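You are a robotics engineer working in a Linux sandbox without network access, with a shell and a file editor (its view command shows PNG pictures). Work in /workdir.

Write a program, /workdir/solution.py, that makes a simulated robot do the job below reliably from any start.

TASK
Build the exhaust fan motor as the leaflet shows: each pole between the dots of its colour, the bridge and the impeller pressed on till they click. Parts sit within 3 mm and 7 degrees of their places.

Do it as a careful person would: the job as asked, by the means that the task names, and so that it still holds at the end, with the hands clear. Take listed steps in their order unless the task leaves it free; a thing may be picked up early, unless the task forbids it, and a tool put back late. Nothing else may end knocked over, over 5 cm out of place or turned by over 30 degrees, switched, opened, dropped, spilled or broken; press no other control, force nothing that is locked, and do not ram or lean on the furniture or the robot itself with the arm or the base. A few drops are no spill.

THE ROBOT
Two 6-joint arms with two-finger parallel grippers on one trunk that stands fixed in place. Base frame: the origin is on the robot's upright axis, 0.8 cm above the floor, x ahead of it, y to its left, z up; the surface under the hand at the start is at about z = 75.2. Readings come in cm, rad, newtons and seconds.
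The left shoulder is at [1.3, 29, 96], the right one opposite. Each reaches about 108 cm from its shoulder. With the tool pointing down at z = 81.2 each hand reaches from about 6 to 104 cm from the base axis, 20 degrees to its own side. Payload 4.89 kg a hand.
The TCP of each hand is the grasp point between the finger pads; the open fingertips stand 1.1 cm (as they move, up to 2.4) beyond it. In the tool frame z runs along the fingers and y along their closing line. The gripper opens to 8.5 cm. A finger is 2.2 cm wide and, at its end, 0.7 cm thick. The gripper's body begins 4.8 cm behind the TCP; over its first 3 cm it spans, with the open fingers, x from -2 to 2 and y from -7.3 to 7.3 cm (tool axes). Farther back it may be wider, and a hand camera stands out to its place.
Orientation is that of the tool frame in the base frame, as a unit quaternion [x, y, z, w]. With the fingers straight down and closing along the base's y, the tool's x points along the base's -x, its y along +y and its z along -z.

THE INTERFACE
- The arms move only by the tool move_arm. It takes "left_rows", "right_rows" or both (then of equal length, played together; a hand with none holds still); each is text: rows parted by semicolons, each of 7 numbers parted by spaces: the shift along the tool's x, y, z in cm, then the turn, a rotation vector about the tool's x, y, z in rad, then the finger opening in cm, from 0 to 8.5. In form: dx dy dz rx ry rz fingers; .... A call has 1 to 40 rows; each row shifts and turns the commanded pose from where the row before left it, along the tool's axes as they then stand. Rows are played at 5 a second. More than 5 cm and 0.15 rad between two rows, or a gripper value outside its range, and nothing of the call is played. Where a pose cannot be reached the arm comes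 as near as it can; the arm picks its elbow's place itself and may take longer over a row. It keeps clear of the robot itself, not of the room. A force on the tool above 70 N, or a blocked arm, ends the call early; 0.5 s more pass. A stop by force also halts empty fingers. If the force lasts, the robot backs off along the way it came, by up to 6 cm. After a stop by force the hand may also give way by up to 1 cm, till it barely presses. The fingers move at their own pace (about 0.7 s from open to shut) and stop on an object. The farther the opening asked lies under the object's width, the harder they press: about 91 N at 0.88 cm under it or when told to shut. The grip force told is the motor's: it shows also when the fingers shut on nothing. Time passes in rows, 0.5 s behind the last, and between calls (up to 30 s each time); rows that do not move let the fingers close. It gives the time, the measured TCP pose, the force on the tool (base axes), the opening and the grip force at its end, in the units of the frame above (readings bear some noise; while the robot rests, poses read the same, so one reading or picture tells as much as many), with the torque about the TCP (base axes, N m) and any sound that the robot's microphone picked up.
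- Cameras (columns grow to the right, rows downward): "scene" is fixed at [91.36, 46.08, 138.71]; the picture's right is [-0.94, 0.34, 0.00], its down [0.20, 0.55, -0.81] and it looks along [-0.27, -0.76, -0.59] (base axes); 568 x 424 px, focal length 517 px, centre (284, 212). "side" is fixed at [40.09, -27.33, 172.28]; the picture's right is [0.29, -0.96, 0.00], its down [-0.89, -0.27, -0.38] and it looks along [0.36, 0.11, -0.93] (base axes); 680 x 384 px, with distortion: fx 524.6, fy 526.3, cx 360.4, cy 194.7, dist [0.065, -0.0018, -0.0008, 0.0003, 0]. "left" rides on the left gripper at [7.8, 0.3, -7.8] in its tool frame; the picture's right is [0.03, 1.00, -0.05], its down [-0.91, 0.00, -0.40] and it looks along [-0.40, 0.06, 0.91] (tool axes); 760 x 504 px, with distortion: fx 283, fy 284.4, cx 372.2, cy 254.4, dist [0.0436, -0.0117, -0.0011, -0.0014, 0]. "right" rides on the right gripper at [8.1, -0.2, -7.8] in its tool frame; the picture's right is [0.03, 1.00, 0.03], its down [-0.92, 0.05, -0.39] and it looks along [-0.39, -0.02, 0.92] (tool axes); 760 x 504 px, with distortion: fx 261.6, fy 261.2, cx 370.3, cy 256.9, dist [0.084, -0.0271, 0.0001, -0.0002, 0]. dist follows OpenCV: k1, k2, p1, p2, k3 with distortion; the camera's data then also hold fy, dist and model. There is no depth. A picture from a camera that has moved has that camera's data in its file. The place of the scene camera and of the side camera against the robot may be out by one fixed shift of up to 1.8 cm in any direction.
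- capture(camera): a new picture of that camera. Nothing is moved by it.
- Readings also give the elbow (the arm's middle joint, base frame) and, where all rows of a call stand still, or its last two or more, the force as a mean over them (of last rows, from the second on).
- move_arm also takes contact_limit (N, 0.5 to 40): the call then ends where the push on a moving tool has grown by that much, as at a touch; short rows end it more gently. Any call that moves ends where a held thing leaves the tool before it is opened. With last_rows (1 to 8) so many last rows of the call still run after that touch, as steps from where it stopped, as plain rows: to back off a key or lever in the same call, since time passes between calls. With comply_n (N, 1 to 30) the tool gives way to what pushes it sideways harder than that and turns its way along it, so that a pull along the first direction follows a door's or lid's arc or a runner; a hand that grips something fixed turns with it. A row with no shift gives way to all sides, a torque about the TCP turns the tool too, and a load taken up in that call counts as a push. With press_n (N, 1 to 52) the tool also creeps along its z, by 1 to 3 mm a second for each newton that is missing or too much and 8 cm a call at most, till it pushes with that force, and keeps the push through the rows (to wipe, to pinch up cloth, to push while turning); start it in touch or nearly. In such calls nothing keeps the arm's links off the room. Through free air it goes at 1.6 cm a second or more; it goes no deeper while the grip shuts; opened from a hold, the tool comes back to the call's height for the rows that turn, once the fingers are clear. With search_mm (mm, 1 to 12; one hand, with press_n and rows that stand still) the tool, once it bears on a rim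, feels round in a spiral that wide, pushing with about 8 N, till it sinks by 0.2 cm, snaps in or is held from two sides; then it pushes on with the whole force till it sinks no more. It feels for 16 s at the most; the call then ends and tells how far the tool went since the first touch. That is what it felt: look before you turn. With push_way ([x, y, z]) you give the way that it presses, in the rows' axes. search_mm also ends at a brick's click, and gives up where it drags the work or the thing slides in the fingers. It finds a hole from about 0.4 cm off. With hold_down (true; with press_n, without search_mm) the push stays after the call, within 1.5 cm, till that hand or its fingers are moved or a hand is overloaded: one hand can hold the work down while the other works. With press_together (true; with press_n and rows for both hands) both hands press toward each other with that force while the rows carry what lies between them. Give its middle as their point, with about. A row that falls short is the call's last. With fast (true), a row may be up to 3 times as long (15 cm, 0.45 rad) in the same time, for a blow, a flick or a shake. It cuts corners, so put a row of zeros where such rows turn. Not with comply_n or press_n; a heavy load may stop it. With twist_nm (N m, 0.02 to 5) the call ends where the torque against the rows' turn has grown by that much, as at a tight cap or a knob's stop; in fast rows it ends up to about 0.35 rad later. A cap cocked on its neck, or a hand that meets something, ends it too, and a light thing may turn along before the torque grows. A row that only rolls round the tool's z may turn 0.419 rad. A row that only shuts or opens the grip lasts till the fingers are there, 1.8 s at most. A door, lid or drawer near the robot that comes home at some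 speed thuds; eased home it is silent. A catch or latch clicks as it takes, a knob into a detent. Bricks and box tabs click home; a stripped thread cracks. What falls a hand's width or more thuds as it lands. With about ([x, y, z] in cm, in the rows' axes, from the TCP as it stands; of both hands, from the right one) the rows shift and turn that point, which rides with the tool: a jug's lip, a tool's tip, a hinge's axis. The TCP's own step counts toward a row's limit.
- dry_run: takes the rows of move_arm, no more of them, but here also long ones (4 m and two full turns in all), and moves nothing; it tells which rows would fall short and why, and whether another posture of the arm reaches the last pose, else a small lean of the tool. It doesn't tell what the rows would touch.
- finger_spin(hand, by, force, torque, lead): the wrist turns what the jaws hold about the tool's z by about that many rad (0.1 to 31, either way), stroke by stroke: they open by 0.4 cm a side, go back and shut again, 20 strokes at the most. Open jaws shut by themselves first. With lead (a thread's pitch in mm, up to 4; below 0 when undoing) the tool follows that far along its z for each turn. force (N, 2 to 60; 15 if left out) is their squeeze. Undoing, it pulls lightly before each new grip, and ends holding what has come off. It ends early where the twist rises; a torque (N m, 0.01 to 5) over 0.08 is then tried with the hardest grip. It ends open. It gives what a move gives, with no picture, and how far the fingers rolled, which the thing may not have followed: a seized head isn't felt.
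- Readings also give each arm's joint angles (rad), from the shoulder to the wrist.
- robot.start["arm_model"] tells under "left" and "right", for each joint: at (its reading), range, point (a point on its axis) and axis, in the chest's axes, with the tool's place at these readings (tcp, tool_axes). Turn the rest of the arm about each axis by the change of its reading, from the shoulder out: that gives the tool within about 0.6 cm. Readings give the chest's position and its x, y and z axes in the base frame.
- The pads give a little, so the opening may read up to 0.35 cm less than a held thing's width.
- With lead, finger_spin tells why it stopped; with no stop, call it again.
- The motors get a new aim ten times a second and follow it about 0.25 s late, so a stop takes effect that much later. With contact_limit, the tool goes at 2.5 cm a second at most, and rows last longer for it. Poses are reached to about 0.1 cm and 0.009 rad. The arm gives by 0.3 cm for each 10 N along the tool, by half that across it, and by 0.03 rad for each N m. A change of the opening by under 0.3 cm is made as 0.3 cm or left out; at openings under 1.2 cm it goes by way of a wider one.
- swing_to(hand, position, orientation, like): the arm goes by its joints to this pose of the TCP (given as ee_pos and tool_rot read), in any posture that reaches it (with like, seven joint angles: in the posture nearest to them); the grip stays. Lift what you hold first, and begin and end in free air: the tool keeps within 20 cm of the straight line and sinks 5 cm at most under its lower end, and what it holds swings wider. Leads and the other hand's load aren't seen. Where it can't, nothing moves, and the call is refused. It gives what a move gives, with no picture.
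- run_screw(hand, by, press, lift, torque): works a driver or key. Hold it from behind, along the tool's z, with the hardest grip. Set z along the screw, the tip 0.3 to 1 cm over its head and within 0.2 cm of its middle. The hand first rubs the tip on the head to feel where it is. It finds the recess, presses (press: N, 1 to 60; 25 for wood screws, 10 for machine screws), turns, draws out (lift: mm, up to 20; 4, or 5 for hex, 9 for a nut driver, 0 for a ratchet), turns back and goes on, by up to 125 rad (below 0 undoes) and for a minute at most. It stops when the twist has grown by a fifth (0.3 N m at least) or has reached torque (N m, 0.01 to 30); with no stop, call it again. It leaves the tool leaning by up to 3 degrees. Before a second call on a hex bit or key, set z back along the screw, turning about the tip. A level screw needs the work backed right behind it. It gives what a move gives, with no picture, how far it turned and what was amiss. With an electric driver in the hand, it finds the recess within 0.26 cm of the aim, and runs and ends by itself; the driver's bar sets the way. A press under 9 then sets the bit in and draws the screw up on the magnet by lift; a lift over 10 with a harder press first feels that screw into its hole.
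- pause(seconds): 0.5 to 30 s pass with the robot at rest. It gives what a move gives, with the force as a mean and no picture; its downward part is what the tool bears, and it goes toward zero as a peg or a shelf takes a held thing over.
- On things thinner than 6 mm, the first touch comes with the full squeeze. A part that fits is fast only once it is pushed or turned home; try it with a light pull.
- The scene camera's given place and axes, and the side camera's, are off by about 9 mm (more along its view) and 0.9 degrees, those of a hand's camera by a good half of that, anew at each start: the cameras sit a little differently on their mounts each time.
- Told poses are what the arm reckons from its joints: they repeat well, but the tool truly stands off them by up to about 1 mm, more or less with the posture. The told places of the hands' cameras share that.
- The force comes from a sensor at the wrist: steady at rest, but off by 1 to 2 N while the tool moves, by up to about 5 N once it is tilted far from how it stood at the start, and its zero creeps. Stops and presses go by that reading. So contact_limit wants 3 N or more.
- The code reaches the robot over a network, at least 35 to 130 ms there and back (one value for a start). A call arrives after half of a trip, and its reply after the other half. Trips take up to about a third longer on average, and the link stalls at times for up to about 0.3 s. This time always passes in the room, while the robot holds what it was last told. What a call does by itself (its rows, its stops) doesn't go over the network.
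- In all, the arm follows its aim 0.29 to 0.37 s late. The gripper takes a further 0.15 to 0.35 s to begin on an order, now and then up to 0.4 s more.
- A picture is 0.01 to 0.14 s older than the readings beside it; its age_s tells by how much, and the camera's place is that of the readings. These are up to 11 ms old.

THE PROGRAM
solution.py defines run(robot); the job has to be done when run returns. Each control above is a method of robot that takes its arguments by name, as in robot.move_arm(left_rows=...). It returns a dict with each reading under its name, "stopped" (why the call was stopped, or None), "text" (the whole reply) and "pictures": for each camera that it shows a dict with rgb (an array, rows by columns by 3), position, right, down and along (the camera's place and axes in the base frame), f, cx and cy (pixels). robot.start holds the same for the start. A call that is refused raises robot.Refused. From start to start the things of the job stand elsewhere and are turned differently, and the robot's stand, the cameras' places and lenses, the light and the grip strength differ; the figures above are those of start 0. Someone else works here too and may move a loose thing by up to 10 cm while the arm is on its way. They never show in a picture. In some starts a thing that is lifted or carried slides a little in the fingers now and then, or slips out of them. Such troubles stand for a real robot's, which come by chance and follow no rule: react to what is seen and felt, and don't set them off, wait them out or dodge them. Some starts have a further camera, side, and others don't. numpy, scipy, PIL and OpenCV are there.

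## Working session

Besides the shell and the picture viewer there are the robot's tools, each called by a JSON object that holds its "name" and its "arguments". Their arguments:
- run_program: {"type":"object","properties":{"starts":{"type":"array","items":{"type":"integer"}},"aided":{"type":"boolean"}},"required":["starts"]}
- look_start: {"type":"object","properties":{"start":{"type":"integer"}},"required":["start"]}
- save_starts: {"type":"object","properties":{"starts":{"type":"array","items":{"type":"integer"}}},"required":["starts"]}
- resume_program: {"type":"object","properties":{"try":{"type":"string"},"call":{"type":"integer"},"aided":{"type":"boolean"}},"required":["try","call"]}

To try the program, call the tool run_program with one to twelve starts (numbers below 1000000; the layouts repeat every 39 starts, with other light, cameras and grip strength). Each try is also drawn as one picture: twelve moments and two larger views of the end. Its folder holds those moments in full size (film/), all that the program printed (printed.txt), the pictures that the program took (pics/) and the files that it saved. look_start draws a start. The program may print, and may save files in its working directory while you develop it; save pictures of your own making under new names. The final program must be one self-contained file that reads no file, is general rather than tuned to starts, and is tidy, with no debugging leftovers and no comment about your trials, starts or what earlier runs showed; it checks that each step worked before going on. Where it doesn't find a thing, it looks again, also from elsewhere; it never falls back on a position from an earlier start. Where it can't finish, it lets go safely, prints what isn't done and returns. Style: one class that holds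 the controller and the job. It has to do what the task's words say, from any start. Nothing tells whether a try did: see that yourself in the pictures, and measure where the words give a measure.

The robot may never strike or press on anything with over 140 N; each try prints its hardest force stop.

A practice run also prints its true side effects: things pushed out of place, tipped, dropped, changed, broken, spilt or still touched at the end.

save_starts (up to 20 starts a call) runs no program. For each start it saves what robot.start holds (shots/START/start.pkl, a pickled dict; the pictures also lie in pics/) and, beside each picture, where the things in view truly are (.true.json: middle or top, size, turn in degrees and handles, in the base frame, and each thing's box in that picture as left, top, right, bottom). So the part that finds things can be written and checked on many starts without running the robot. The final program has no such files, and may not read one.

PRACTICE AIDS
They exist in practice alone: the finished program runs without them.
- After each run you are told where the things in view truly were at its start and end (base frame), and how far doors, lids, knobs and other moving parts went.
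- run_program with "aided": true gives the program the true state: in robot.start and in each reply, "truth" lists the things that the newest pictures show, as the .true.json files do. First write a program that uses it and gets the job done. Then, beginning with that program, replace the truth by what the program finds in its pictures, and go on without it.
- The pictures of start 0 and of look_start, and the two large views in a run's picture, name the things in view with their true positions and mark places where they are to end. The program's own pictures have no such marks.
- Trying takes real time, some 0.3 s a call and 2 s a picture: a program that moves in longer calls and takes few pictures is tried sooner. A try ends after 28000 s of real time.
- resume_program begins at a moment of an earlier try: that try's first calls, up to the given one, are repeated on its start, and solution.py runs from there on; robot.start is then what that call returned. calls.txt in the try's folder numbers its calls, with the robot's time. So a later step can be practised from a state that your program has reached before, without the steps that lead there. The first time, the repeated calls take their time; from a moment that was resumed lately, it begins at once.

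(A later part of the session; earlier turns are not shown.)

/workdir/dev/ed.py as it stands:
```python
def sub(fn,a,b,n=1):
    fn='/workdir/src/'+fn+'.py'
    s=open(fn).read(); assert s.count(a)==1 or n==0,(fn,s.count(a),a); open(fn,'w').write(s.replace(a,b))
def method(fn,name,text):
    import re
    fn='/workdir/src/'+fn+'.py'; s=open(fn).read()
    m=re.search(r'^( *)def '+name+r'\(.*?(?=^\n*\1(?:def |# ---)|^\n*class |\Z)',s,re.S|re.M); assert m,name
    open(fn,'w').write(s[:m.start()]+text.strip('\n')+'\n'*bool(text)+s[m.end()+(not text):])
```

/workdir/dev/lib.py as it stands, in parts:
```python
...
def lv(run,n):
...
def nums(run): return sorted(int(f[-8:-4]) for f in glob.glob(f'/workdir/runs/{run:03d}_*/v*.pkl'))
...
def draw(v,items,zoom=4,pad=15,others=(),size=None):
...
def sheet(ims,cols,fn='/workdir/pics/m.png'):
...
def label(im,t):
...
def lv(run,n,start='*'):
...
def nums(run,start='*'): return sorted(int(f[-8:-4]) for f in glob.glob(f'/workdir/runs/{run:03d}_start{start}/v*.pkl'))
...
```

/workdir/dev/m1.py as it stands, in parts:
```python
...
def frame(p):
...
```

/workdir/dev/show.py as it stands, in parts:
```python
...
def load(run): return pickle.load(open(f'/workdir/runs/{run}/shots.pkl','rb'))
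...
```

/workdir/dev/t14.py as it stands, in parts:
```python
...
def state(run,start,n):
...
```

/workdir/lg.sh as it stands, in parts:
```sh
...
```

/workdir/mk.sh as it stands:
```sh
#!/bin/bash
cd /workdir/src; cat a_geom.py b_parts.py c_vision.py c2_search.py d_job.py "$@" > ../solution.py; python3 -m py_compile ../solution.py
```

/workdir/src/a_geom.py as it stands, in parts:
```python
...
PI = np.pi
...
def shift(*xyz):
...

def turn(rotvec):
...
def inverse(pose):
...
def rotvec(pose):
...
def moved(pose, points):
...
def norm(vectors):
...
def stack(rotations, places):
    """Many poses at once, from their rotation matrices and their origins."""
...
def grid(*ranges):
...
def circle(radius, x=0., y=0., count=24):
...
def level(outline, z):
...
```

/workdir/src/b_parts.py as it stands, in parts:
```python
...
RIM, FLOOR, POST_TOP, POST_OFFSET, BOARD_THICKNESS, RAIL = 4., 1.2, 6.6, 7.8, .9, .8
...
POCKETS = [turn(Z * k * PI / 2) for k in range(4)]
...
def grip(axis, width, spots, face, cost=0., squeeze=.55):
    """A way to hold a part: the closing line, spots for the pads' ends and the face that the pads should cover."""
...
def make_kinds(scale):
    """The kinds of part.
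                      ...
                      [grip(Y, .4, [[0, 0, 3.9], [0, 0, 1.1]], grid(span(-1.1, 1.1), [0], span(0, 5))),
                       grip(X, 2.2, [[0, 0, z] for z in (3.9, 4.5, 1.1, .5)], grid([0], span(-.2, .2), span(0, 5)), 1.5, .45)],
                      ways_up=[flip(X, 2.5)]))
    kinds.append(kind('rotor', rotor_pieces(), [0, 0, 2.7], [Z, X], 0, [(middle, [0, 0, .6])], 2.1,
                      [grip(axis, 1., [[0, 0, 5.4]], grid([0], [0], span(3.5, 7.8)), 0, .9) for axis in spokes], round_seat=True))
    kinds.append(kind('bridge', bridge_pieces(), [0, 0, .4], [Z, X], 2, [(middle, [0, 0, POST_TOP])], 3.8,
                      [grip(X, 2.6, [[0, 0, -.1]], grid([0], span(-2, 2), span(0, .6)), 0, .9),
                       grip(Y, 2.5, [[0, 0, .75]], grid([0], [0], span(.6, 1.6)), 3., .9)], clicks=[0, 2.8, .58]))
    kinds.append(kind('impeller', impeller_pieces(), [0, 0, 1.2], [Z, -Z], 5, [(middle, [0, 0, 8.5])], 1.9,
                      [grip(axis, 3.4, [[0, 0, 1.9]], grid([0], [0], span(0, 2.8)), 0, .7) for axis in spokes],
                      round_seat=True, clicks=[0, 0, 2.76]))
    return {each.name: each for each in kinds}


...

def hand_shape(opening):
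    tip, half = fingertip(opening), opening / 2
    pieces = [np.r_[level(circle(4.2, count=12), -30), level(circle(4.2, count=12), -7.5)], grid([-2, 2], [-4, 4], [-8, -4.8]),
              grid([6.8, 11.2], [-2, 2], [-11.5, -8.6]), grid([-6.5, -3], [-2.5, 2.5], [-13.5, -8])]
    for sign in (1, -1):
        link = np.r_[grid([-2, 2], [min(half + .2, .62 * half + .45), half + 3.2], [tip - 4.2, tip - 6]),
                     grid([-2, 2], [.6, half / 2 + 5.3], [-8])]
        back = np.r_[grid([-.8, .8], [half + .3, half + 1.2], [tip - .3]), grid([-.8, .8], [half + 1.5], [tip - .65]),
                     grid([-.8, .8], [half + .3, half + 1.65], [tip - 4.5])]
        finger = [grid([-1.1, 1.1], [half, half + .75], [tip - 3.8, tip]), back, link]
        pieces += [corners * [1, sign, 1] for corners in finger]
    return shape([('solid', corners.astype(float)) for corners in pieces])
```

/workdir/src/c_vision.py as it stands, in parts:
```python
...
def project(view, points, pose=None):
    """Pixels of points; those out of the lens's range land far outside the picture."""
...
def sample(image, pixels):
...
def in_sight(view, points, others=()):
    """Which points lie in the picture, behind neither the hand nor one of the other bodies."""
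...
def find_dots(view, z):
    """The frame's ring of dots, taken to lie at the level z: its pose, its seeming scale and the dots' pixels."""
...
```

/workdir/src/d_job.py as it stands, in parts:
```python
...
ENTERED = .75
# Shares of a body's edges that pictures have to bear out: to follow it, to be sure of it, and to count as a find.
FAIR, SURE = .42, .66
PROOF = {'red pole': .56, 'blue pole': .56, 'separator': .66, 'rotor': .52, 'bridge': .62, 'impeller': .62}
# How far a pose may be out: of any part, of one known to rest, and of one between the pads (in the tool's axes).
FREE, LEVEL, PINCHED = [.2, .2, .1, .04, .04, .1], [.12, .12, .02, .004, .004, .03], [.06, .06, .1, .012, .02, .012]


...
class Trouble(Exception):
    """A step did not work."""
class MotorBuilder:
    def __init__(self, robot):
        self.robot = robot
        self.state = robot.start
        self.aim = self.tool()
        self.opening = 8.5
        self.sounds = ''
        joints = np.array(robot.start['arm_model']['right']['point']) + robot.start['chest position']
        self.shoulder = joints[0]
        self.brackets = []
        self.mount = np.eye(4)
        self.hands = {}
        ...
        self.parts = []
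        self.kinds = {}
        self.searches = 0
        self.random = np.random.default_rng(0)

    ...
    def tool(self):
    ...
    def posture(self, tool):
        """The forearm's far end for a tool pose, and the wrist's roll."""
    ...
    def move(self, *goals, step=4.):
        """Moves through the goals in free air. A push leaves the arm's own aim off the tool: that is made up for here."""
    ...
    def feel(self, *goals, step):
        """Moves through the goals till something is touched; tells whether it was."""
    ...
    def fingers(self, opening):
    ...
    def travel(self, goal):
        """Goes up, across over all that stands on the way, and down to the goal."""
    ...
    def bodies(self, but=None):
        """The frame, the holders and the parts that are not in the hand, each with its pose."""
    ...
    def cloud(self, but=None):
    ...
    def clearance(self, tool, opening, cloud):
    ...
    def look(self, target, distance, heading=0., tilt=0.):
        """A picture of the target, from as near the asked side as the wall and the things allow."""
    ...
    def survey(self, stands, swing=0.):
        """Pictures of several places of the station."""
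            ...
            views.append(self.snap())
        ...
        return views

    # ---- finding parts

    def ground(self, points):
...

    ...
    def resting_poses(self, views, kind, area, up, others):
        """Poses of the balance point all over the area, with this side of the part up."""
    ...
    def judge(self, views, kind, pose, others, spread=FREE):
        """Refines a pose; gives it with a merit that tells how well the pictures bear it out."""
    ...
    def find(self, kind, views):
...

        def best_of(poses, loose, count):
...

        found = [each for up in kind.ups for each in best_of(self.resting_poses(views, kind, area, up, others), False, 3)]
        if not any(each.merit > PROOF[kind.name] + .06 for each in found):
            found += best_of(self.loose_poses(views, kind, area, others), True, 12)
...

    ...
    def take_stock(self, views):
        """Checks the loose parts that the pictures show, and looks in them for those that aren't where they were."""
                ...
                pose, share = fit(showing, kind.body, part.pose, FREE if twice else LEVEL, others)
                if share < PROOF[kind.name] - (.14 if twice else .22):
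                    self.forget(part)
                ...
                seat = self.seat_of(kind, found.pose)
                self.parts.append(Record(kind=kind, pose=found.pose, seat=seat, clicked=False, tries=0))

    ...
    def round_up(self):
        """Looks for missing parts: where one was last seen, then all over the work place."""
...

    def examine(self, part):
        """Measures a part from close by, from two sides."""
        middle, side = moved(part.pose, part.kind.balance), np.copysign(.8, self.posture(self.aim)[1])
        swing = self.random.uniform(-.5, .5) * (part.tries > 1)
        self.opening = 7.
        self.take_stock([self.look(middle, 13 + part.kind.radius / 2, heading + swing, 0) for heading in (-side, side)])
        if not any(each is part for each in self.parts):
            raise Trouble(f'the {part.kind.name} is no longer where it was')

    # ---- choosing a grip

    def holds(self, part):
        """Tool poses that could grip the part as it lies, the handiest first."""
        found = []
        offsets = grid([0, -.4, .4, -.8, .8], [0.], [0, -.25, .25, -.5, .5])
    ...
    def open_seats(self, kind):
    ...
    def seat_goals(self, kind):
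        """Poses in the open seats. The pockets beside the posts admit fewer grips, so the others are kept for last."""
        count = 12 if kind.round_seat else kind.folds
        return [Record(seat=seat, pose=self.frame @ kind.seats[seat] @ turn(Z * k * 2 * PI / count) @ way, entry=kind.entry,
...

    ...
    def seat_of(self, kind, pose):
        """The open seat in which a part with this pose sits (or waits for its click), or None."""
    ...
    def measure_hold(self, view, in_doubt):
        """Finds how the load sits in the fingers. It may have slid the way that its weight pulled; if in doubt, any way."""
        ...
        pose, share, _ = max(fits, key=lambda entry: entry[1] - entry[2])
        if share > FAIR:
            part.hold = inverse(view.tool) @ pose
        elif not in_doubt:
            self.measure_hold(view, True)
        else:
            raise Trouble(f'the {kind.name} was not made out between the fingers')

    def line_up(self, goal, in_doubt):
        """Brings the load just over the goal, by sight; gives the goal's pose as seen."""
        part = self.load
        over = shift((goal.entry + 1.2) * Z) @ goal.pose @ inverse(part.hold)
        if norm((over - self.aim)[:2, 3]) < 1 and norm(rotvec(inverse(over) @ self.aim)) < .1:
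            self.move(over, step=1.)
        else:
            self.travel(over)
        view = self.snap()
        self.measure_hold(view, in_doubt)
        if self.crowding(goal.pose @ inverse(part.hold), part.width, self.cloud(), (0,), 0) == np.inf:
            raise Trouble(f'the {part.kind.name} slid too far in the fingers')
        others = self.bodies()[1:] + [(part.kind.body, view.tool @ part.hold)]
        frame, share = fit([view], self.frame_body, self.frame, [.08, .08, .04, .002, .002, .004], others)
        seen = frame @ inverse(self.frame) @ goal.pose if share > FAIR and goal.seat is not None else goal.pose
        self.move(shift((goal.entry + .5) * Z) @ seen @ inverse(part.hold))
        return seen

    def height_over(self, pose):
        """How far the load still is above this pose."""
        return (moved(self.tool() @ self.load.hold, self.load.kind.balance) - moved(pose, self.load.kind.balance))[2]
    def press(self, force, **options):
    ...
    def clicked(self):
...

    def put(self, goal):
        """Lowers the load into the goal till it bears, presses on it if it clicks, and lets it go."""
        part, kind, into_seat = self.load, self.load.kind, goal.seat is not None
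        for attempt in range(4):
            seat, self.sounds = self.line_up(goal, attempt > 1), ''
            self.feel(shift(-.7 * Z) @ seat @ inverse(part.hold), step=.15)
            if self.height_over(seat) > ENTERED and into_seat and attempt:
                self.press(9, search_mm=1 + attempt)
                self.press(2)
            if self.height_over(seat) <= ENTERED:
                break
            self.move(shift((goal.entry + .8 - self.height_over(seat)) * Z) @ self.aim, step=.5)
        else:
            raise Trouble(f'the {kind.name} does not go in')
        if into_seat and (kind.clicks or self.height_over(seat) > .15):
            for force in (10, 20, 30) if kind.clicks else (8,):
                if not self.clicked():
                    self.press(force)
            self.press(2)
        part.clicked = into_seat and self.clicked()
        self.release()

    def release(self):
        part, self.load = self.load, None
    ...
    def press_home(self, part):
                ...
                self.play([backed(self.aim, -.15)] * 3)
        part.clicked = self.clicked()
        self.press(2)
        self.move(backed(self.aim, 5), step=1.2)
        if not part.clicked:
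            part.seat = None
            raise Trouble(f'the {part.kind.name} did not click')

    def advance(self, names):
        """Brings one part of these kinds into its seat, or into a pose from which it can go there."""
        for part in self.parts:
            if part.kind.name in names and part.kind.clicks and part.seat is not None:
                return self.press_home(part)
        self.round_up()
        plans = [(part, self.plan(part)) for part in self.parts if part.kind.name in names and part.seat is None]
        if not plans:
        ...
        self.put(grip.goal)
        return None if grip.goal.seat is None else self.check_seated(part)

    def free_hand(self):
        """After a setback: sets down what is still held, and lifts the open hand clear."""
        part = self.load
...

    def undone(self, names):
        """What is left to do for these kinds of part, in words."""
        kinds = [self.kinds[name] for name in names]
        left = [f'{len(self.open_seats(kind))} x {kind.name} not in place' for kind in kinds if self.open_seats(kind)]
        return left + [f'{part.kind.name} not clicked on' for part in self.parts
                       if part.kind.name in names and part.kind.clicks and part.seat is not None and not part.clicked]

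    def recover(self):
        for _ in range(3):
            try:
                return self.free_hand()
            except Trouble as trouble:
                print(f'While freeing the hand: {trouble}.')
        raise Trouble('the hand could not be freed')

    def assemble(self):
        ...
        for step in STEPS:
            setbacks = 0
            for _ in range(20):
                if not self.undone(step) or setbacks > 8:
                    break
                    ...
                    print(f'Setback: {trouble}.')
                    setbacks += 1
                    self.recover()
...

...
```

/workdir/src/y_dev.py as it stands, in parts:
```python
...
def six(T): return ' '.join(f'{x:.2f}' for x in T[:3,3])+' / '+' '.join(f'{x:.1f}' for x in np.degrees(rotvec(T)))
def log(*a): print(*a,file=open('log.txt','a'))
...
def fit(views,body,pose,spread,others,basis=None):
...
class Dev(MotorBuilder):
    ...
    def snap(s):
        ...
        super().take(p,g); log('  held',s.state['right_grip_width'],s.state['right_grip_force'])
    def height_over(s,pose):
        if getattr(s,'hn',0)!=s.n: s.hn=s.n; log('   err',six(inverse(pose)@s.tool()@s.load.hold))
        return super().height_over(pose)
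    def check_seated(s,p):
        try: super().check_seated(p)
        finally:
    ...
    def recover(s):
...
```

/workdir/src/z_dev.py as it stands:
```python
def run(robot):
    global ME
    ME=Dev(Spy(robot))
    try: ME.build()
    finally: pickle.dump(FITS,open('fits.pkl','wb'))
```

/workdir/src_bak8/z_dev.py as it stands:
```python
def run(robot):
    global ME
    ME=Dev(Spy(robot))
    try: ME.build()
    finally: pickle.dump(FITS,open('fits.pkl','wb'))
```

View /workdir/pics/m.png

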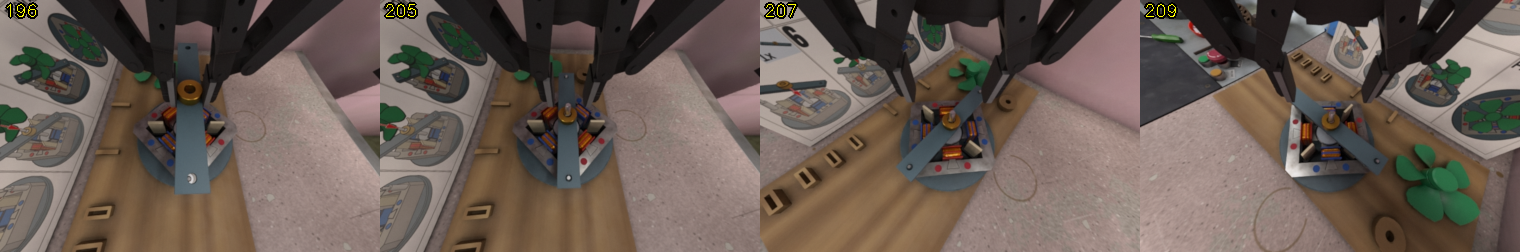

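```bash
cd /workdir/dev && cat > fv.py <<'E'
from lib import *
# fv.py run:start:name:n ...
ims=[]
for a in sys.argv[1:]:
    run,start,nm,n=a.split(':'); run,n=int(run),int(n)
    v=lv(run,n,start); K=make_kinds(v.me['scale']); nm=[k for k in K if k.startswith(nm)][0]; k=K[nm]
    F=[f for f in pickle.load(open(f'/workdir/runs/{run:03d}_start{start}/fits.pkl','rb')) if f[1]==nm and n in f[2]]
    f=(max if F[0][0]=='measure_hold' else min)(F,key=lambda f:f[5])
    ims.append(label(draw(v,[(k.body,f[4])],pad=18,size=330)[::-1,::-1],f'{start} {n} {f[5]:.2f} {v.image.mean():.0f}'))
sheet(ims,min(4,len(ims)))
E
python3 fv.py 11:10:sep:111 11:10:blue:101 11:10:rot:175 11:35:sep:116 11:18:sep:29 10:31:rot:36 10:31:rot:46 10:31:rot:27
```

```text
(no output)
```

View /workdir/pics/m.png

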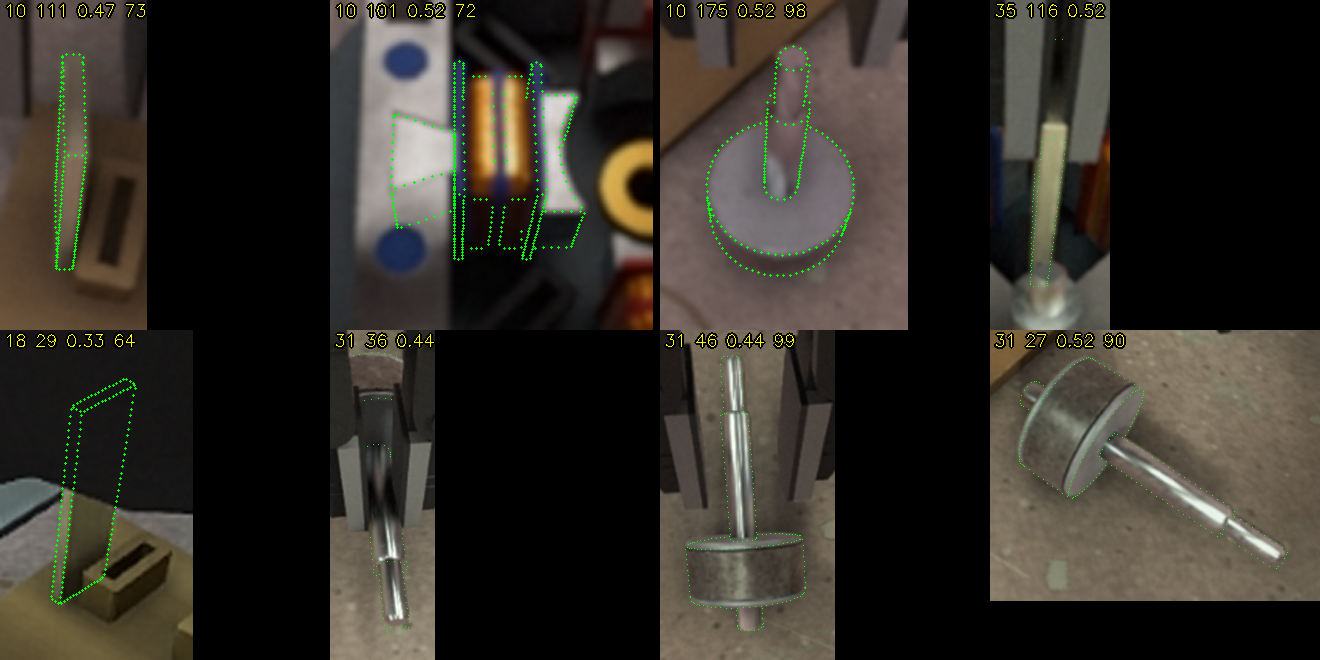

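```bash
cd /workdir/dev && cat > t18.py <<'E'
from lib import *
ims=[]
for start,n in ((18,29),(18,21),(10,27)):
    v=lv(11,n,start); im=np.ascontiguousarray(np.clip((v.image[...,::-1]/255)**.6*255,0,255).astype(np.uint8)); w=v.state['right_grip_width']
    v.screens=[(Record(solids=hand_shape(w).solids[4:]),v.screens[0][1])]
    px=grid(np.arange(2,760,6.),np.arange(2,504,6.)); fl=cv2.undistortPoints(((px-v.centre)/v.focal)[:,None],np.eye(3),v.lens)[:,0]
    for q in px[~in_sight(v,moved(v.pose,25*level(fl,1.)))]: cv2.circle(im,tuple(q.astype(int)),1,(0,255,0),-1)
    ims.append(label(cv2.resize(im[::-1,::-1][:250],None,fx=.66,fy=.66,interpolation=cv2.INTER_AREA),w))
sheet(ims,3)
E
python3 t18.py
```

```text
(no output)
```

View /workdir/pics/m.png

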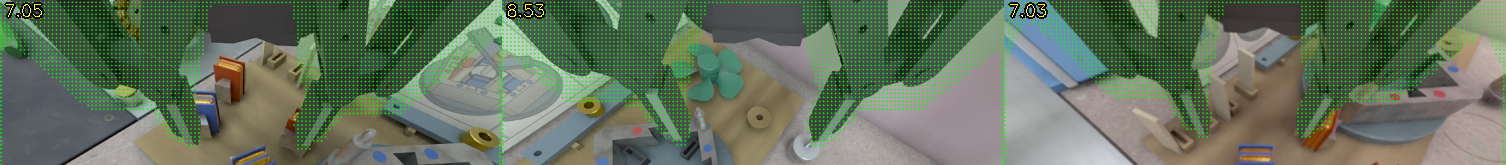

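```bash
cd /workdir/dev && python3 - <<'E'
from ed import *
J='d_job'
sub('b_parts',"""    pieces = [np.r_[level(circle(4.2, count=12), -30), level(circle(4.2, count=12), -7.5)], grid([-2, 2], [-4, 4], [-8, -4.8]),
              grid([6.8, 11.2], [-2, 2], [-11.5, -8.6]), grid([-6.5, -3], [-2.5, 2.5], [-13.5, -8])]
""","""    wrist = circle(4.2, count=12)
    pieces = [np.r_[level(wrist, -30), level(wrist, -7.5)], grid([6.8, 11.2], [-2, 2], [-11.5, -8.6]),
              grid([-6.5, -3], [-2.5, 2.5], [-13.5, -8]), grid([-2, 2], [-4, 4], [-8, -4.8])]
""")
sub('b_parts',"def hand_shape(opening):\n",'def hand_shape(opening):\n    """Wrist, camera and plug; then what the camera sees of the hand: the palm and the fingers."""\n')
sub(J,".solids[4:]",".solids[3:]")
sub(J,"FAIR, SURE = .42, .66","FAIR, SURE = .33, .6")
sub(J,"if share < PROOF[kind.name] - (.14 if twice else .22):","if share < (FAIR + .07 if twice else FAIR):")
sub(J,"""        found = [each for up in kind.ups for each in best_of(self.resting_poses(views, kind, area, up, others), False, 3)]
""","""        found = [self.judge(views, kind, shift(height * Z) @ self.frame @ kind.seats[seat], others)
                 for seat in self.open_seats(kind) for height in ((.1, .5, .9, 1.3, 1.7) if kind.clicks else (0,))]
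        for up in kind.ups:
            found += best_of(self.resting_poses(views, kind, area, up, others), False, 3)
""")
method(J,'examine','''
    def examine(self, part):
        """Measures a part from close by, from two sides."""
        kind, side = part.kind, np.copysign(.8, self.posture(self.aim)[1])
        middle, swing = moved(part.pose, kind.balance), self.random.uniform(-.15, .15) * min(1 + self.setbacks, 4)
        self.opening = 7.
        views = [self.look(middle, 13 + kind.radius / 2, heading + swing, 0) for heading in (-side, side)]
        self.take_stock(views)
        if not any(each is part for each in self.parts):
            raise Trouble(f'the {kind.name} is no longer where it was')
        if kind.twins:
            ways = [fit(views, kind.body, part.pose @ way, FREE, self.bodies(part)) for way in [np.eye(4), *kind.twins]]
            part.pose = max(ways, key=lambda entry: entry[1])[0]
''')
sub(J,"""        if share > FAIR:
            part.hold = inverse(view.tool) @ pose
        elif not in_doubt:
            self.measure_hold(view, True)
        else:
            raise Trouble(f'the {kind.name} was not made out between the fingers')
""","""        if share > FAIR:
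            part.hold = inverse(view.tool) @ pose
        elif not in_doubt:
            self.measure_hold(view, True)
""")
sub(J,"""        seen = frame @ inverse(self.frame) @ goal.pose if share > FAIR and""","""        seen = frame @ inverse(self.frame) @ goal.pose if share > SURE and""")
sub(J,"""            for force in (10, 20, 30) if kind.clicks else (8,):
                if not self.clicked():
                    self.press(force)
            self.press(2)
""","""            self.press(9)
            self.press(2)
""")
sub(J,"Lowers the load into the goal till it bears, presses on it if it clicks, and lets it go.","Lowers the load into the goal till it bears, and lets it go.")
method(J,'check_seated','''
    def check_seated(self, part, seat):
        """Looks whether the part sits in its seat, from two more sides if one picture leaves a doubt."""
        kind, view, others = part.kind, self.snap(), self.bodies(part)
        fits = [fit([view], kind.body, start, [.12, .12, .08, .03, .03, .04], others) for start in (seat, part.pose)]
        part.pose, share = fits[0] if fits[0][1] > fits[1][1] - .04 else fits[1]
        if share < SURE or self.seat_of(kind, part.pose) is None:
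            self.examine(part)
        part.seat = self.seat_of(kind, part.pose)
        if part.seat is None:
            raise Trouble(f'the {kind.name} does not sit right')
''')
sub(J,"self.check_seated(part)","self.check_seated(part, grip.goal.pose)")
sub(J,"self.searches = 0\n","self.searches = self.setbacks = 0\n")
sub(J,"""            setbacks = 0
""","""            self.setbacks = 0
""")
sub(J,"or setbacks > 8","or self.setbacks > 8"); sub(J," setbacks += 1"," self.setbacks += 1")
# a click is remembered by kind, also if the part has to be found anew
sub(J,"        self.kinds = {}\n","        self.kinds = {}\n        self.clicked_on = set()\n")
sub(J,", clicked=False","")
sub(J,"""        part.clicked = into_seat and self.clicked()
""","""        if into_seat and self.clicked():
            self.clicked_on.add(kind.name)
""")
sub(J,"""        part.clicked = self.clicked()
""","""        if self.clicked():
            self.clicked_on.add(part.kind.name)
""")
sub(J,"        if not part.clicked:\n","        if part.kind.name not in self.clicked_on:\n")
method(J,'undone','''
    def undone(self, names):
        """What is left to do for these kinds of part, in words."""
        left = []
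        for name in names:
            empty = len(self.open_seats(self.kinds[name]))
            if empty:
                left.append(f'{empty} x {name} not in place')
            elif self.kinds[name].clicks and name not in self.clicked_on:
                left.append(f'{name} not clicked on')
        return left
''')
sub('y_dev',"def check_seated(s,p):\n        try: super().check_seated(p)","def check_seated(s,p,q):\n        try: super().check_seated(p,q)")
E
sed -i 's/solids\[4:\]/solids[3:]/' t18.py; python3 t18.py; cd ..; ./mk.sh y_dev.py z_dev.py; python3 -c "import solution"; sed -n 209,213p runs/008_start23/calls.txt
```

```text
209 556.5 s move_arm
210 559.2 s move_arm
211 561.1 s move_arm
212 561.2 s capture
213 565.6 s move_arm
```

View /workdir/pics/m.png

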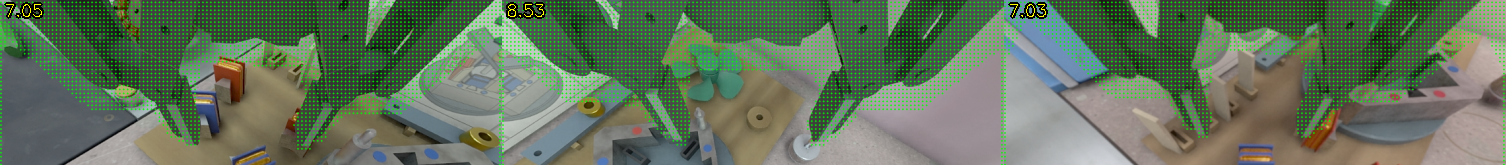

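{"name": "resume_program", "arguments": {"try": "008_start23", "call": 212, "aided": true}}

```text
start 23: the program ran to its end; ended at 1059 s after 186 calls; force stops 0; side effects: none; picture: runs/012_start23/film.png
truly, at the start (base frame, cm): red wound pole middle [66.8, -25.3, 78.2], turned -154.0 degrees; fibre separator middle [86.2, -19.1, 78.7], turned 165.0 degrees; blue wound pole middle [68.6, -20.2, 78.2], turned -95.0 degrees; fibre separator middle [87.1, -21.8, 78.7], turned 175.0 degrees; red wound pole middle [77.2, -16.8, 78.2], turned 6.0 degrees; fibre separator middle [86.8, -25.5, 78.7], turned 175.0 degrees; blue wound pole middle [76.2, -25.3, 78.2], turned 68.0 degrees; fibre separator middle [85.2, -27.2, 78.7], turned 166.0 degrees; cage rotor middle [56.1, -50.1, 77.4], turned 60.0 degrees; bearing bridge middle [86.7, -43.1, 77.8], turned -95.0 degrees; green impeller middle [78.0, -58.7, 77.7], turned 175.0 degrees; small green screwdriver middle [70.3, 9.3, 76.0], turned 49.0 degrees; right start button middle [71.2, -3.0, 76.2], slid to -0.0 (shut 0.0, open 0.4); right emergency stop head middle [73.5, -6.0, 77.6], turned to -0.0 degrees (shut 0.0, open 45.0); right pause button middle [70.3, -8.7, 76.2], slid to -0.0 (shut 0.0, open 0.4); right emergency stop middle [73.5, -6.0, 77.2], slid to -0.0 (shut 0.0, open 0.5)
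truly, at the end (base frame, cm): red wound pole middle [75.6, -43.0, 79.4], turned -49.0 degrees; fibre separator middle [73.3, -35.0, 79.9], turned 85.0 degrees; blue wound pole middle [69.6, -42.6, 79.4], turned -140.0 degrees; fibre separator middle [72.5, -44.6, 79.9], turned 85.0 degrees; red wound pole middle [70.1, -36.5, 79.4], turned 131.0 degrees; fibre separator middle [77.8, -40.2, 79.9], turned 176.0 degrees; blue wound pole middle [76.2, -37.0, 79.4], turned 40.0 degrees; fibre separator middle [68.1, -39.5, 79.9], turned 175.0 degrees; cage rotor middle [72.9, -39.7, 81.7], turned 125.0 degrees; bearing bridge middle [73.0, -39.8, 83.9], turned -95.0 degrees; green impeller middle [78.0, -58.7, 77.7], turned 175.0 degrees; motor frame middle [72.9, -39.8, 80.0], turned -95.0 degrees; exhaust fan board middle [76.2, -40.1, 76.4], turned -95.0 degrees; right pause button middle [70.3, -8.7, 76.2], slid to -0.0 (shut 0.0, open 0.4); right emergency stop head middle [73.5, -6.0, 77.6], turned to -0.0 degrees (shut 0.0, open 45.0); right emergency stop middle [73.5, -6.0, 77.2], slid to -0.0 (shut 0.0, open 0.5)
truly, parts that move: right start button slides from 0 (shut) to 4 (open) mm: -0 at the start, -0 to -0 on the way, -0 at the end; right emergency stop head turns from 0 (shut) to 45 (open) degrees: -0 at the start, -0 to -0 on the way, -0 at the end; right pause button slides from 0 (shut) to 4 (open) mm: -0 at the start, -0 to -0 on the way, -0 at the end; right emergency stop slides from 0 (shut) to 5 (open) mm: -0 at the start, -0 to -0 on the way, -0 at the end
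Setback: no further pole was found.
  at call 43
Setback: no further pole was found.
  at call 57
Setback: no further separator was found.
  at call 71
Setback: no further separator was found.
  at call 85
Setback: no further separator was found.
  at call 99
Setback: no further separator was found.
  at call 113
Setback: no further separator was found.
  at call 127
Setback: no further separator was found.
  at call 141
Setback: no further separator was found.
  at call 155
Setback: no further separator was found.
  at call 169
Setback: no further separator was found.
  at call 183
Stopped: a step could not be finished.
Not done: 2 x separator not in place; 1 x rotor not in place; bridge not clicked on; 1 x impeller not in place.
```

```bash
cd /workdir; echo "STEPS=STEPS[3:]" > src/z_last.py; ./mk.sh y_dev.py z_last.py z_dev.py
```

```text
(no output)
```

{"name": "resume_program", "arguments": {"try": "008_start23", "call": 212, "aided": true}}

```text
start 23: the program ran to its end; ended at 791 s after 78 calls; force stops 0; side effects: none; picture: runs/013_start23/film.png
truly, at the start (base frame, cm): red wound pole middle [66.8, -25.3, 78.2], turned -154.0 degrees; fibre separator middle [86.2, -19.1, 78.7], turned 165.0 degrees; blue wound pole middle [68.6, -20.2, 78.2], turned -95.0 degrees; fibre separator middle [87.1, -21.8, 78.7], turned 175.0 degrees; red wound pole middle [77.2, -16.8, 78.2], turned 6.0 degrees; fibre separator middle [86.8, -25.5, 78.7], turned 175.0 degrees; blue wound pole middle [76.2, -25.3, 78.2], turned 68.0 degrees; fibre separator middle [85.2, -27.2, 78.7], turned 166.0 degrees; cage rotor middle [56.1, -50.1, 77.4], turned 60.0 degrees; bearing bridge middle [86.7, -43.1, 77.8], turned -95.0 degrees; green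 impeller middle [78.0, -58.7, 77.7], turned 175.0 degrees; small green screwdriver middle [70.3, 9.3, 76.0], turned 49.0 degrees; right start button middle [71.2, -3.0, 76.2], slid to -0.0 (shut 0.0, open 0.4); right emergency stop head middle [73.5, -6.0, 77.6], turned to -0.0 degrees (shut 0.0, open 45.0); right pause button middle [70.3, -8.7, 76.2], slid to -0.0 (shut 0.0, open 0.4); right emergency stop middle [73.5, -6.0, 77.2], slid to -0.0 (shut 0.0, open 0.5)
truly, at the end (base frame, cm): red wound pole middle [75.7, -43.0, 79.4], turned -49.0 degrees; fibre separator middle [73.4, -35.0, 79.9], turned 85.0 degrees; blue wound pole middle [69.7, -42.6, 79.4], turned -140.0 degrees; fibre separator middle [72.6, -44.6, 79.9], turned 85.0 degrees; red wound pole middle [70.2, -36.5, 79.4], turned 131.0 degrees; fibre separator middle [77.9, -40.2, 79.9], turned 176.0 degrees; blue wound pole middle [76.2, -37.0, 79.4], turned 40.0 degrees; fibre separator middle [68.1, -39.5, 79.9], turned 175.0 degrees; cage rotor middle [73.0, -39.7, 81.7], turned 125.0 degrees; bearing bridge middle [73.0, -39.8, 83.8], turned -95.0 degrees; green impeller middle [73.0, -39.9, 86.4], turned -100.0 degrees; motor frame middle [73.0, -39.8, 80.0], turned -95.0 degrees; exhaust fan board middle [76.2, -40.1, 76.4], turned -95.0 degrees; right pause button middle [70.3, -8.7, 76.2], slid to -0.0 (shut 0.0, open 0.4); right emergency stop head middle [73.5, -6.0, 77.6], turned to -0.0 degrees (shut 0.0, open 45.0); right emergency stop middle [73.5, -6.0, 77.2], slid to -0.0 (shut 0.0, open 0.5)
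truly, parts that move: right start button slides from 0 (shut) to 4 (open) mm: -0 at the start, -0 to -0 on the way, -0 at the end; right emergency stop head turns from 0 (shut) to 45 (open) degrees: -0 at the start, -0 to -0 on the way, -0 at the end; right pause button slides from 0 (shut) to 4 (open) mm: -0 at the start, -0 to -0 on the way, -0 at the end; right emergency stop slides from 0 (shut) to 5 (open) mm: -0 at the start, -0 to -0 on the way, -0 at the end
Not done: 2 x separator not in place; 1 x rotor not in place.
```

```bash
cd /workdir; ./lg.sh 13 23 0 300 | grep -v "fit \|find" | cut -c1-140
```

```text
  #34 t661.1 feel at [73.29, -36.88, 86.12] off 0 F [-0.1, 0.1, 1.0] g 0.0 49.3 ["stopped in row 19 : CONTACT"]
  #35 t663.0 {'press_n': 25} at [73.31, -36.87, 86.09] off 0 F [-6.5, 0.0, 25.6] g 0.0 51.1 []
  #36 t664.9 {'press_n': 35} at [73.25, -36.89, 85.98] off 0 F [-11.2, 2.2, 34.1] g 0.0 50.7 ['heard: snap']
  #37 t666.8 {'press_n': 2} at [73.29, -36.92, 86.0] off 0 F [-0.5, 0.2, 0.8] g 0.0 49.1 []
== take impeller #54 from 6.92 -18.38 0.03 / 0 0.1 36.0 seat 0 c2.7 w3.51 o4.7 tip[-0.1 -0.1  1.7] t22/22 r1.3/-0.1
  #57 t742.2 feel at [78.25, -58.02, 79.98] off 0.05 F [-0.4, 0.3, 1.2] g 4.72 0.1 []
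  held 3.47 59.2
  #63 t757.3 feel at [72.3, -39.73, 88.88] off 0 F [-1.0, 0.5, 0.5] g 3.47 59.0 ["stopped in row 20 : CONTACT"]
   err 0.01 -0.06 0.17 / -0.1 0 0.2
  #64 t759.1 {'press_n': 9} at [72.3, -39.72, 88.87] off 0 F [-2.1, 0.9, 7.9] g 3.47 58.8 []
  #65 t761.0 {'press_n': 2} at [72.3, -39.73, 88.88] off 0 F [-1.2, 0.8, 2.4] g 3.47 58.9 []
  seated 0 0.09 0.07 0.11 / -0.1 -0.1 120.7
  #71 t775.9 feel at [73.15, -39.84, 90.56] off 0 F [-1.1, 0.5, 1.9] g 0.0 49.4 ["stopped in row 18 : CONTACT"]
  #72 t777.8 {'press_n': 25} at [73.2, -39.83, 90.54] off 0 F [-3.9, -0.7, 25.3] g 0.0 51.0 []
  #73 t779.7 {'press_n': 35} at [73.2, -39.83, 90.52] off 0 F [-4.1, 1.2, 34.7] g 0.0 50.6 []
  #74 t781.6 {'press_n': 44} at [73.21, -39.84, 90.51] off 0 F [-6.3, 1.2, 43.2] g 0.0 50.7 []
  #75 t783.5 {'press_n': 52} at [73.19, -39.86, 90.44] off 0 F [-10.8, -0.7, 52.1] g 0.0 50.5 ['heard: snap']
  #76 t785.4 {'press_n': 2} at [73.13, -39.8, 90.42] off 0 F [-1.3, 0.8, 1.1] g 0.0 49.0 []
```

```bash
cd /workdir/dev && cat > t20.py <<'E'
from lib import *
ims=[]
for run,start in ((11,35),(9,3),(11,29)):
    best=None
    for n in nums(run,start):
        if n<150: continue
        v=lv(run,n,start); F=v.me['frame']
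        u,w=np.meshgrid(np.linspace(19,-27,500),np.linspace(35,0,380))
        P=moved(F,np.stack([18+.52*w,u,-.9+.855*w],-1).reshape(-1,3)); k=in_sight(v,P[::97]).mean()
        if best is None or k>best[0]: best=k,v,P
    k,v,P=best; ims.append(label(sample(v.image,project(v,P)).reshape(380,500,3)[...,::-1].astype(np.uint8),f'{start}'))
sheet(ims,3)
E
python3 t20.py
```

```text
(no output)
```

View /workdir/pics/m.png

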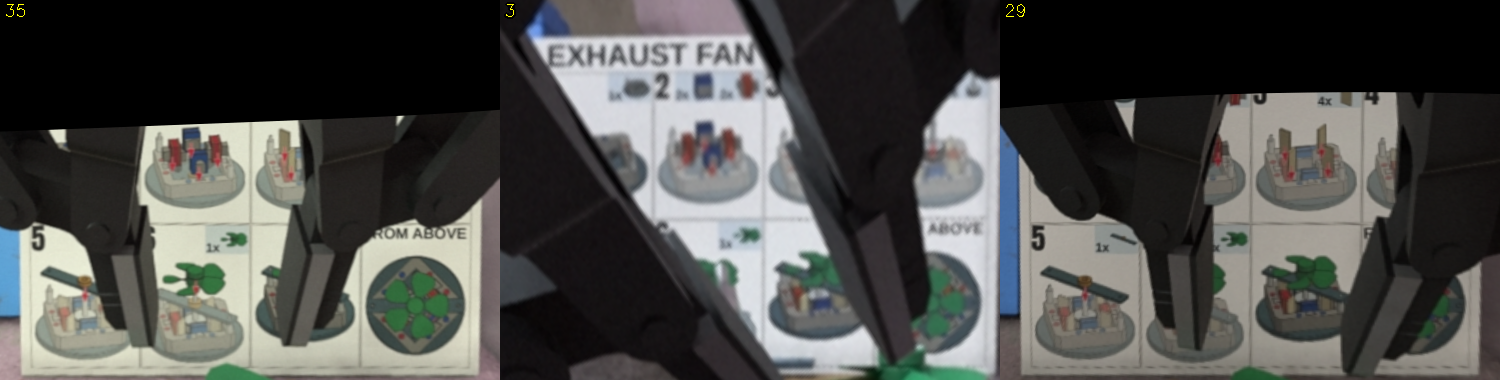

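```bash
cd /workdir/dev && python3 - <<'E'
from ed import *
J='d_job'
sub('b_parts',"5, [(middle, [0, 0, 8.5])]","5, [(turn(-PI / 2 * Z), [0, 0, 8.5])]")
sub(J,"count = 12 if kind.round_seat else kind.folds","count = kind.folds or 12")
sub(J,"    # ---- finding parts\n",'''    def follow_frame(self, views):
        """Measures the frame anew, and carries along what sits in it. Gives how it has moved, or None if it isn't seen."""
        others = self.bodies()[1:] + ([(self.load.kind.body, self.tool() @ self.load.hold)] if self.load else [])
        pose, share = fit(views, self.frame_body, self.frame, STEADY, others)
        for view in views:
            dots = share < SURE and find_dots(view, self.frame[2, 3] + RIM * self.scale)
            for way in POCKETS[:2] if dots else ():
                start = shift(*dots.pose[:2, 3], self.frame[2, 3]) @ turn(rotvec(dots.pose)) @ way
                pose, share = max((pose, share), fit(views, self.frame_body, start, LEVEL, []), key=lambda entry: entry[1])
        if share < FAIR + .15:
            return None
        change, self.frame = pose @ inverse(self.frame), pose
        for part in self.parts:
            if part.seat is not None:
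                part.pose = change @ part.pose
        return change

    # ---- finding parts
''')
sub(J,"""# How far a pose may be out: of any part, of one known to rest, and of one between the pads (in the tool's axes).
FREE, LEVEL, PINCHED = [.2, .2, .1, .04, .04, .1], [.12, .12, .02, .004, .004, .03], [.06, .06, .1, .012, .02, .012]
""","""# How far a pose may be out: of any part, of one known to rest, of the frame, and of a part between the pads.
FREE, LEVEL = [.2, .2, .1, .04, .04, .1], [.12, .12, .02, .004, .004, .03]
STEADY, PINCHED = [.08, .08, .04, .001, .001, .004], [.06, .06, .1, .012, .02, .012]
""")
method(J,'line_up','''
    def line_up(self, goal, in_doubt):
        """Brings the load just over the goal, by sight."""
        part = self.load
        over = shift((goal.entry + 1.2) * Z) @ goal.pose @ inverse(part.hold)
        if norm((over - self.aim)[:2, 3]) < 1 and norm(rotvec(inverse(over) @ self.aim)) < .1:
            self.move(over, step=1.)
        else:
            self.travel(over)
        view = self.snap()
        self.measure_hold(view, in_doubt)
        if goal.seat is not None:
            change = self.follow_frame([view])
            if change is None or norm((change @ goal.pose - goal.pose)[:3, 3]) > .6:
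                raise Trouble('the frame is no longer where it was')
            goal.pose = change @ goal.pose
        if self.clearance(goal.pose @ inverse(part.hold), part.width, self.cloud())[0] < -.1:
            raise Trouble(f'the {part.kind.name} slid too far in the fingers')
        self.move(shift((goal.entry + .5) * Z) @ goal.pose @ inverse(part.hold))
''')
method(J,'put','''
    def put(self, goal):
        """Lowers the load into the goal till it bears, and lets it go."""
        part, kind, into_seat = self.load, self.load.kind, goal.seat is not None
        self.sounds = ''
        for attempt in range(4):
            self.line_up(goal, attempt > 1)
            self.feel(shift(-.7 * Z) @ goal.pose @ inverse(part.hold), step=.15)
            if self.height_over(goal) > ENTERED and into_seat and attempt:
                self.press(9, search_mm=1 + attempt)
                self.press(2)
            if self.height_over(goal) <= ENTERED:
                break
            self.move(shift((goal.entry + .8 - self.height_over(goal)) * Z) @ self.aim, step=.5)
        else:
            raise Trouble(f'the {kind.name} does not go in')
        if into_seat and (kind.clicks or self.height_over(goal) > .15):
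            self.press(9)
            self.press(2)
        if into_seat and self.clicked():
            self.clicked_on.add(kind.name)
        self.release()
''')
method(J,'height_over','''
    def height_over(self, goal):
        """How far the load still is above the goal."""
        return moved(self.tool() @ self.load.hold - goal.pose, self.load.kind.balance)[2]
''')
sub(J,"""        self.round_up()
        plans""","""        self.round_up()
        plans""")
sub(J,'''        """Brings one part of these kinds into its seat, or into a pose from which it can go there."""
''','''        """Brings one part of these kinds into its seat, or into a pose from which it can go there."""
''')
sub(J,"""            try:
                return self.free_hand()
""","""            try:
                self.free_hand()
                return self.follow_frame(self.survey([(0, 0, 24, 0, .2)]))
""")
sub(J,"    def recover(self):\n",'    def recover(self):\n        """After a setback: frees the hand, and looks whether the frame has kept its place."""\n')
sub(J,"After a setback: sets down what","Sets down what")
sub('y_dev',"six(inverse(pose)@s.tool()","six(inverse(pose.pose)@s.tool()")
E
cat > ../src/z_drop.py <<'E'
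import zlib
_Dev=Dev
class Dev(_Dev):
    drops=None
    def line_up(s,goal,d):
        if s.drops is None: s.drops=dict(DROPS); s.rr=np.random.default_rng(zlib.crc32(s.frame.tobytes()))
        nm=s.load.kind.name
        if s.drops.get(nm,0)>0 and not getattr(s,'skip',0) and s.load.pose[2,2]>.99 and goal.seat is not None:
            s.drops[nm]-=1; r=s.rr; T=s.aim.copy()
            s.move(shift(0,0,r.uniform(6,8))@T)
            if r.random()<.5: s.move(shift(*(r.uniform(0,.6)*(s.frame-T)[:2,3]),0)@s.aim)
            s.move(s.aim@turn([r.normal()*.12,r.normal()*.12,0])); log('!! inject drop',nm,s.n)
            s.fingers(s.load.width+.8)
        super().line_up(goal,d)
E
echo "DROPS={'red pole':1,'blue pole':1,'separator':3,'rotor':1,'bridge':1,'impeller':1}" > ../src/z_d1.py
cd ..; ./mk.sh y_dev.py z_drop.py z_d1.py z_dev.py; python3 -c "import solution"
```

```text
(no output)
```

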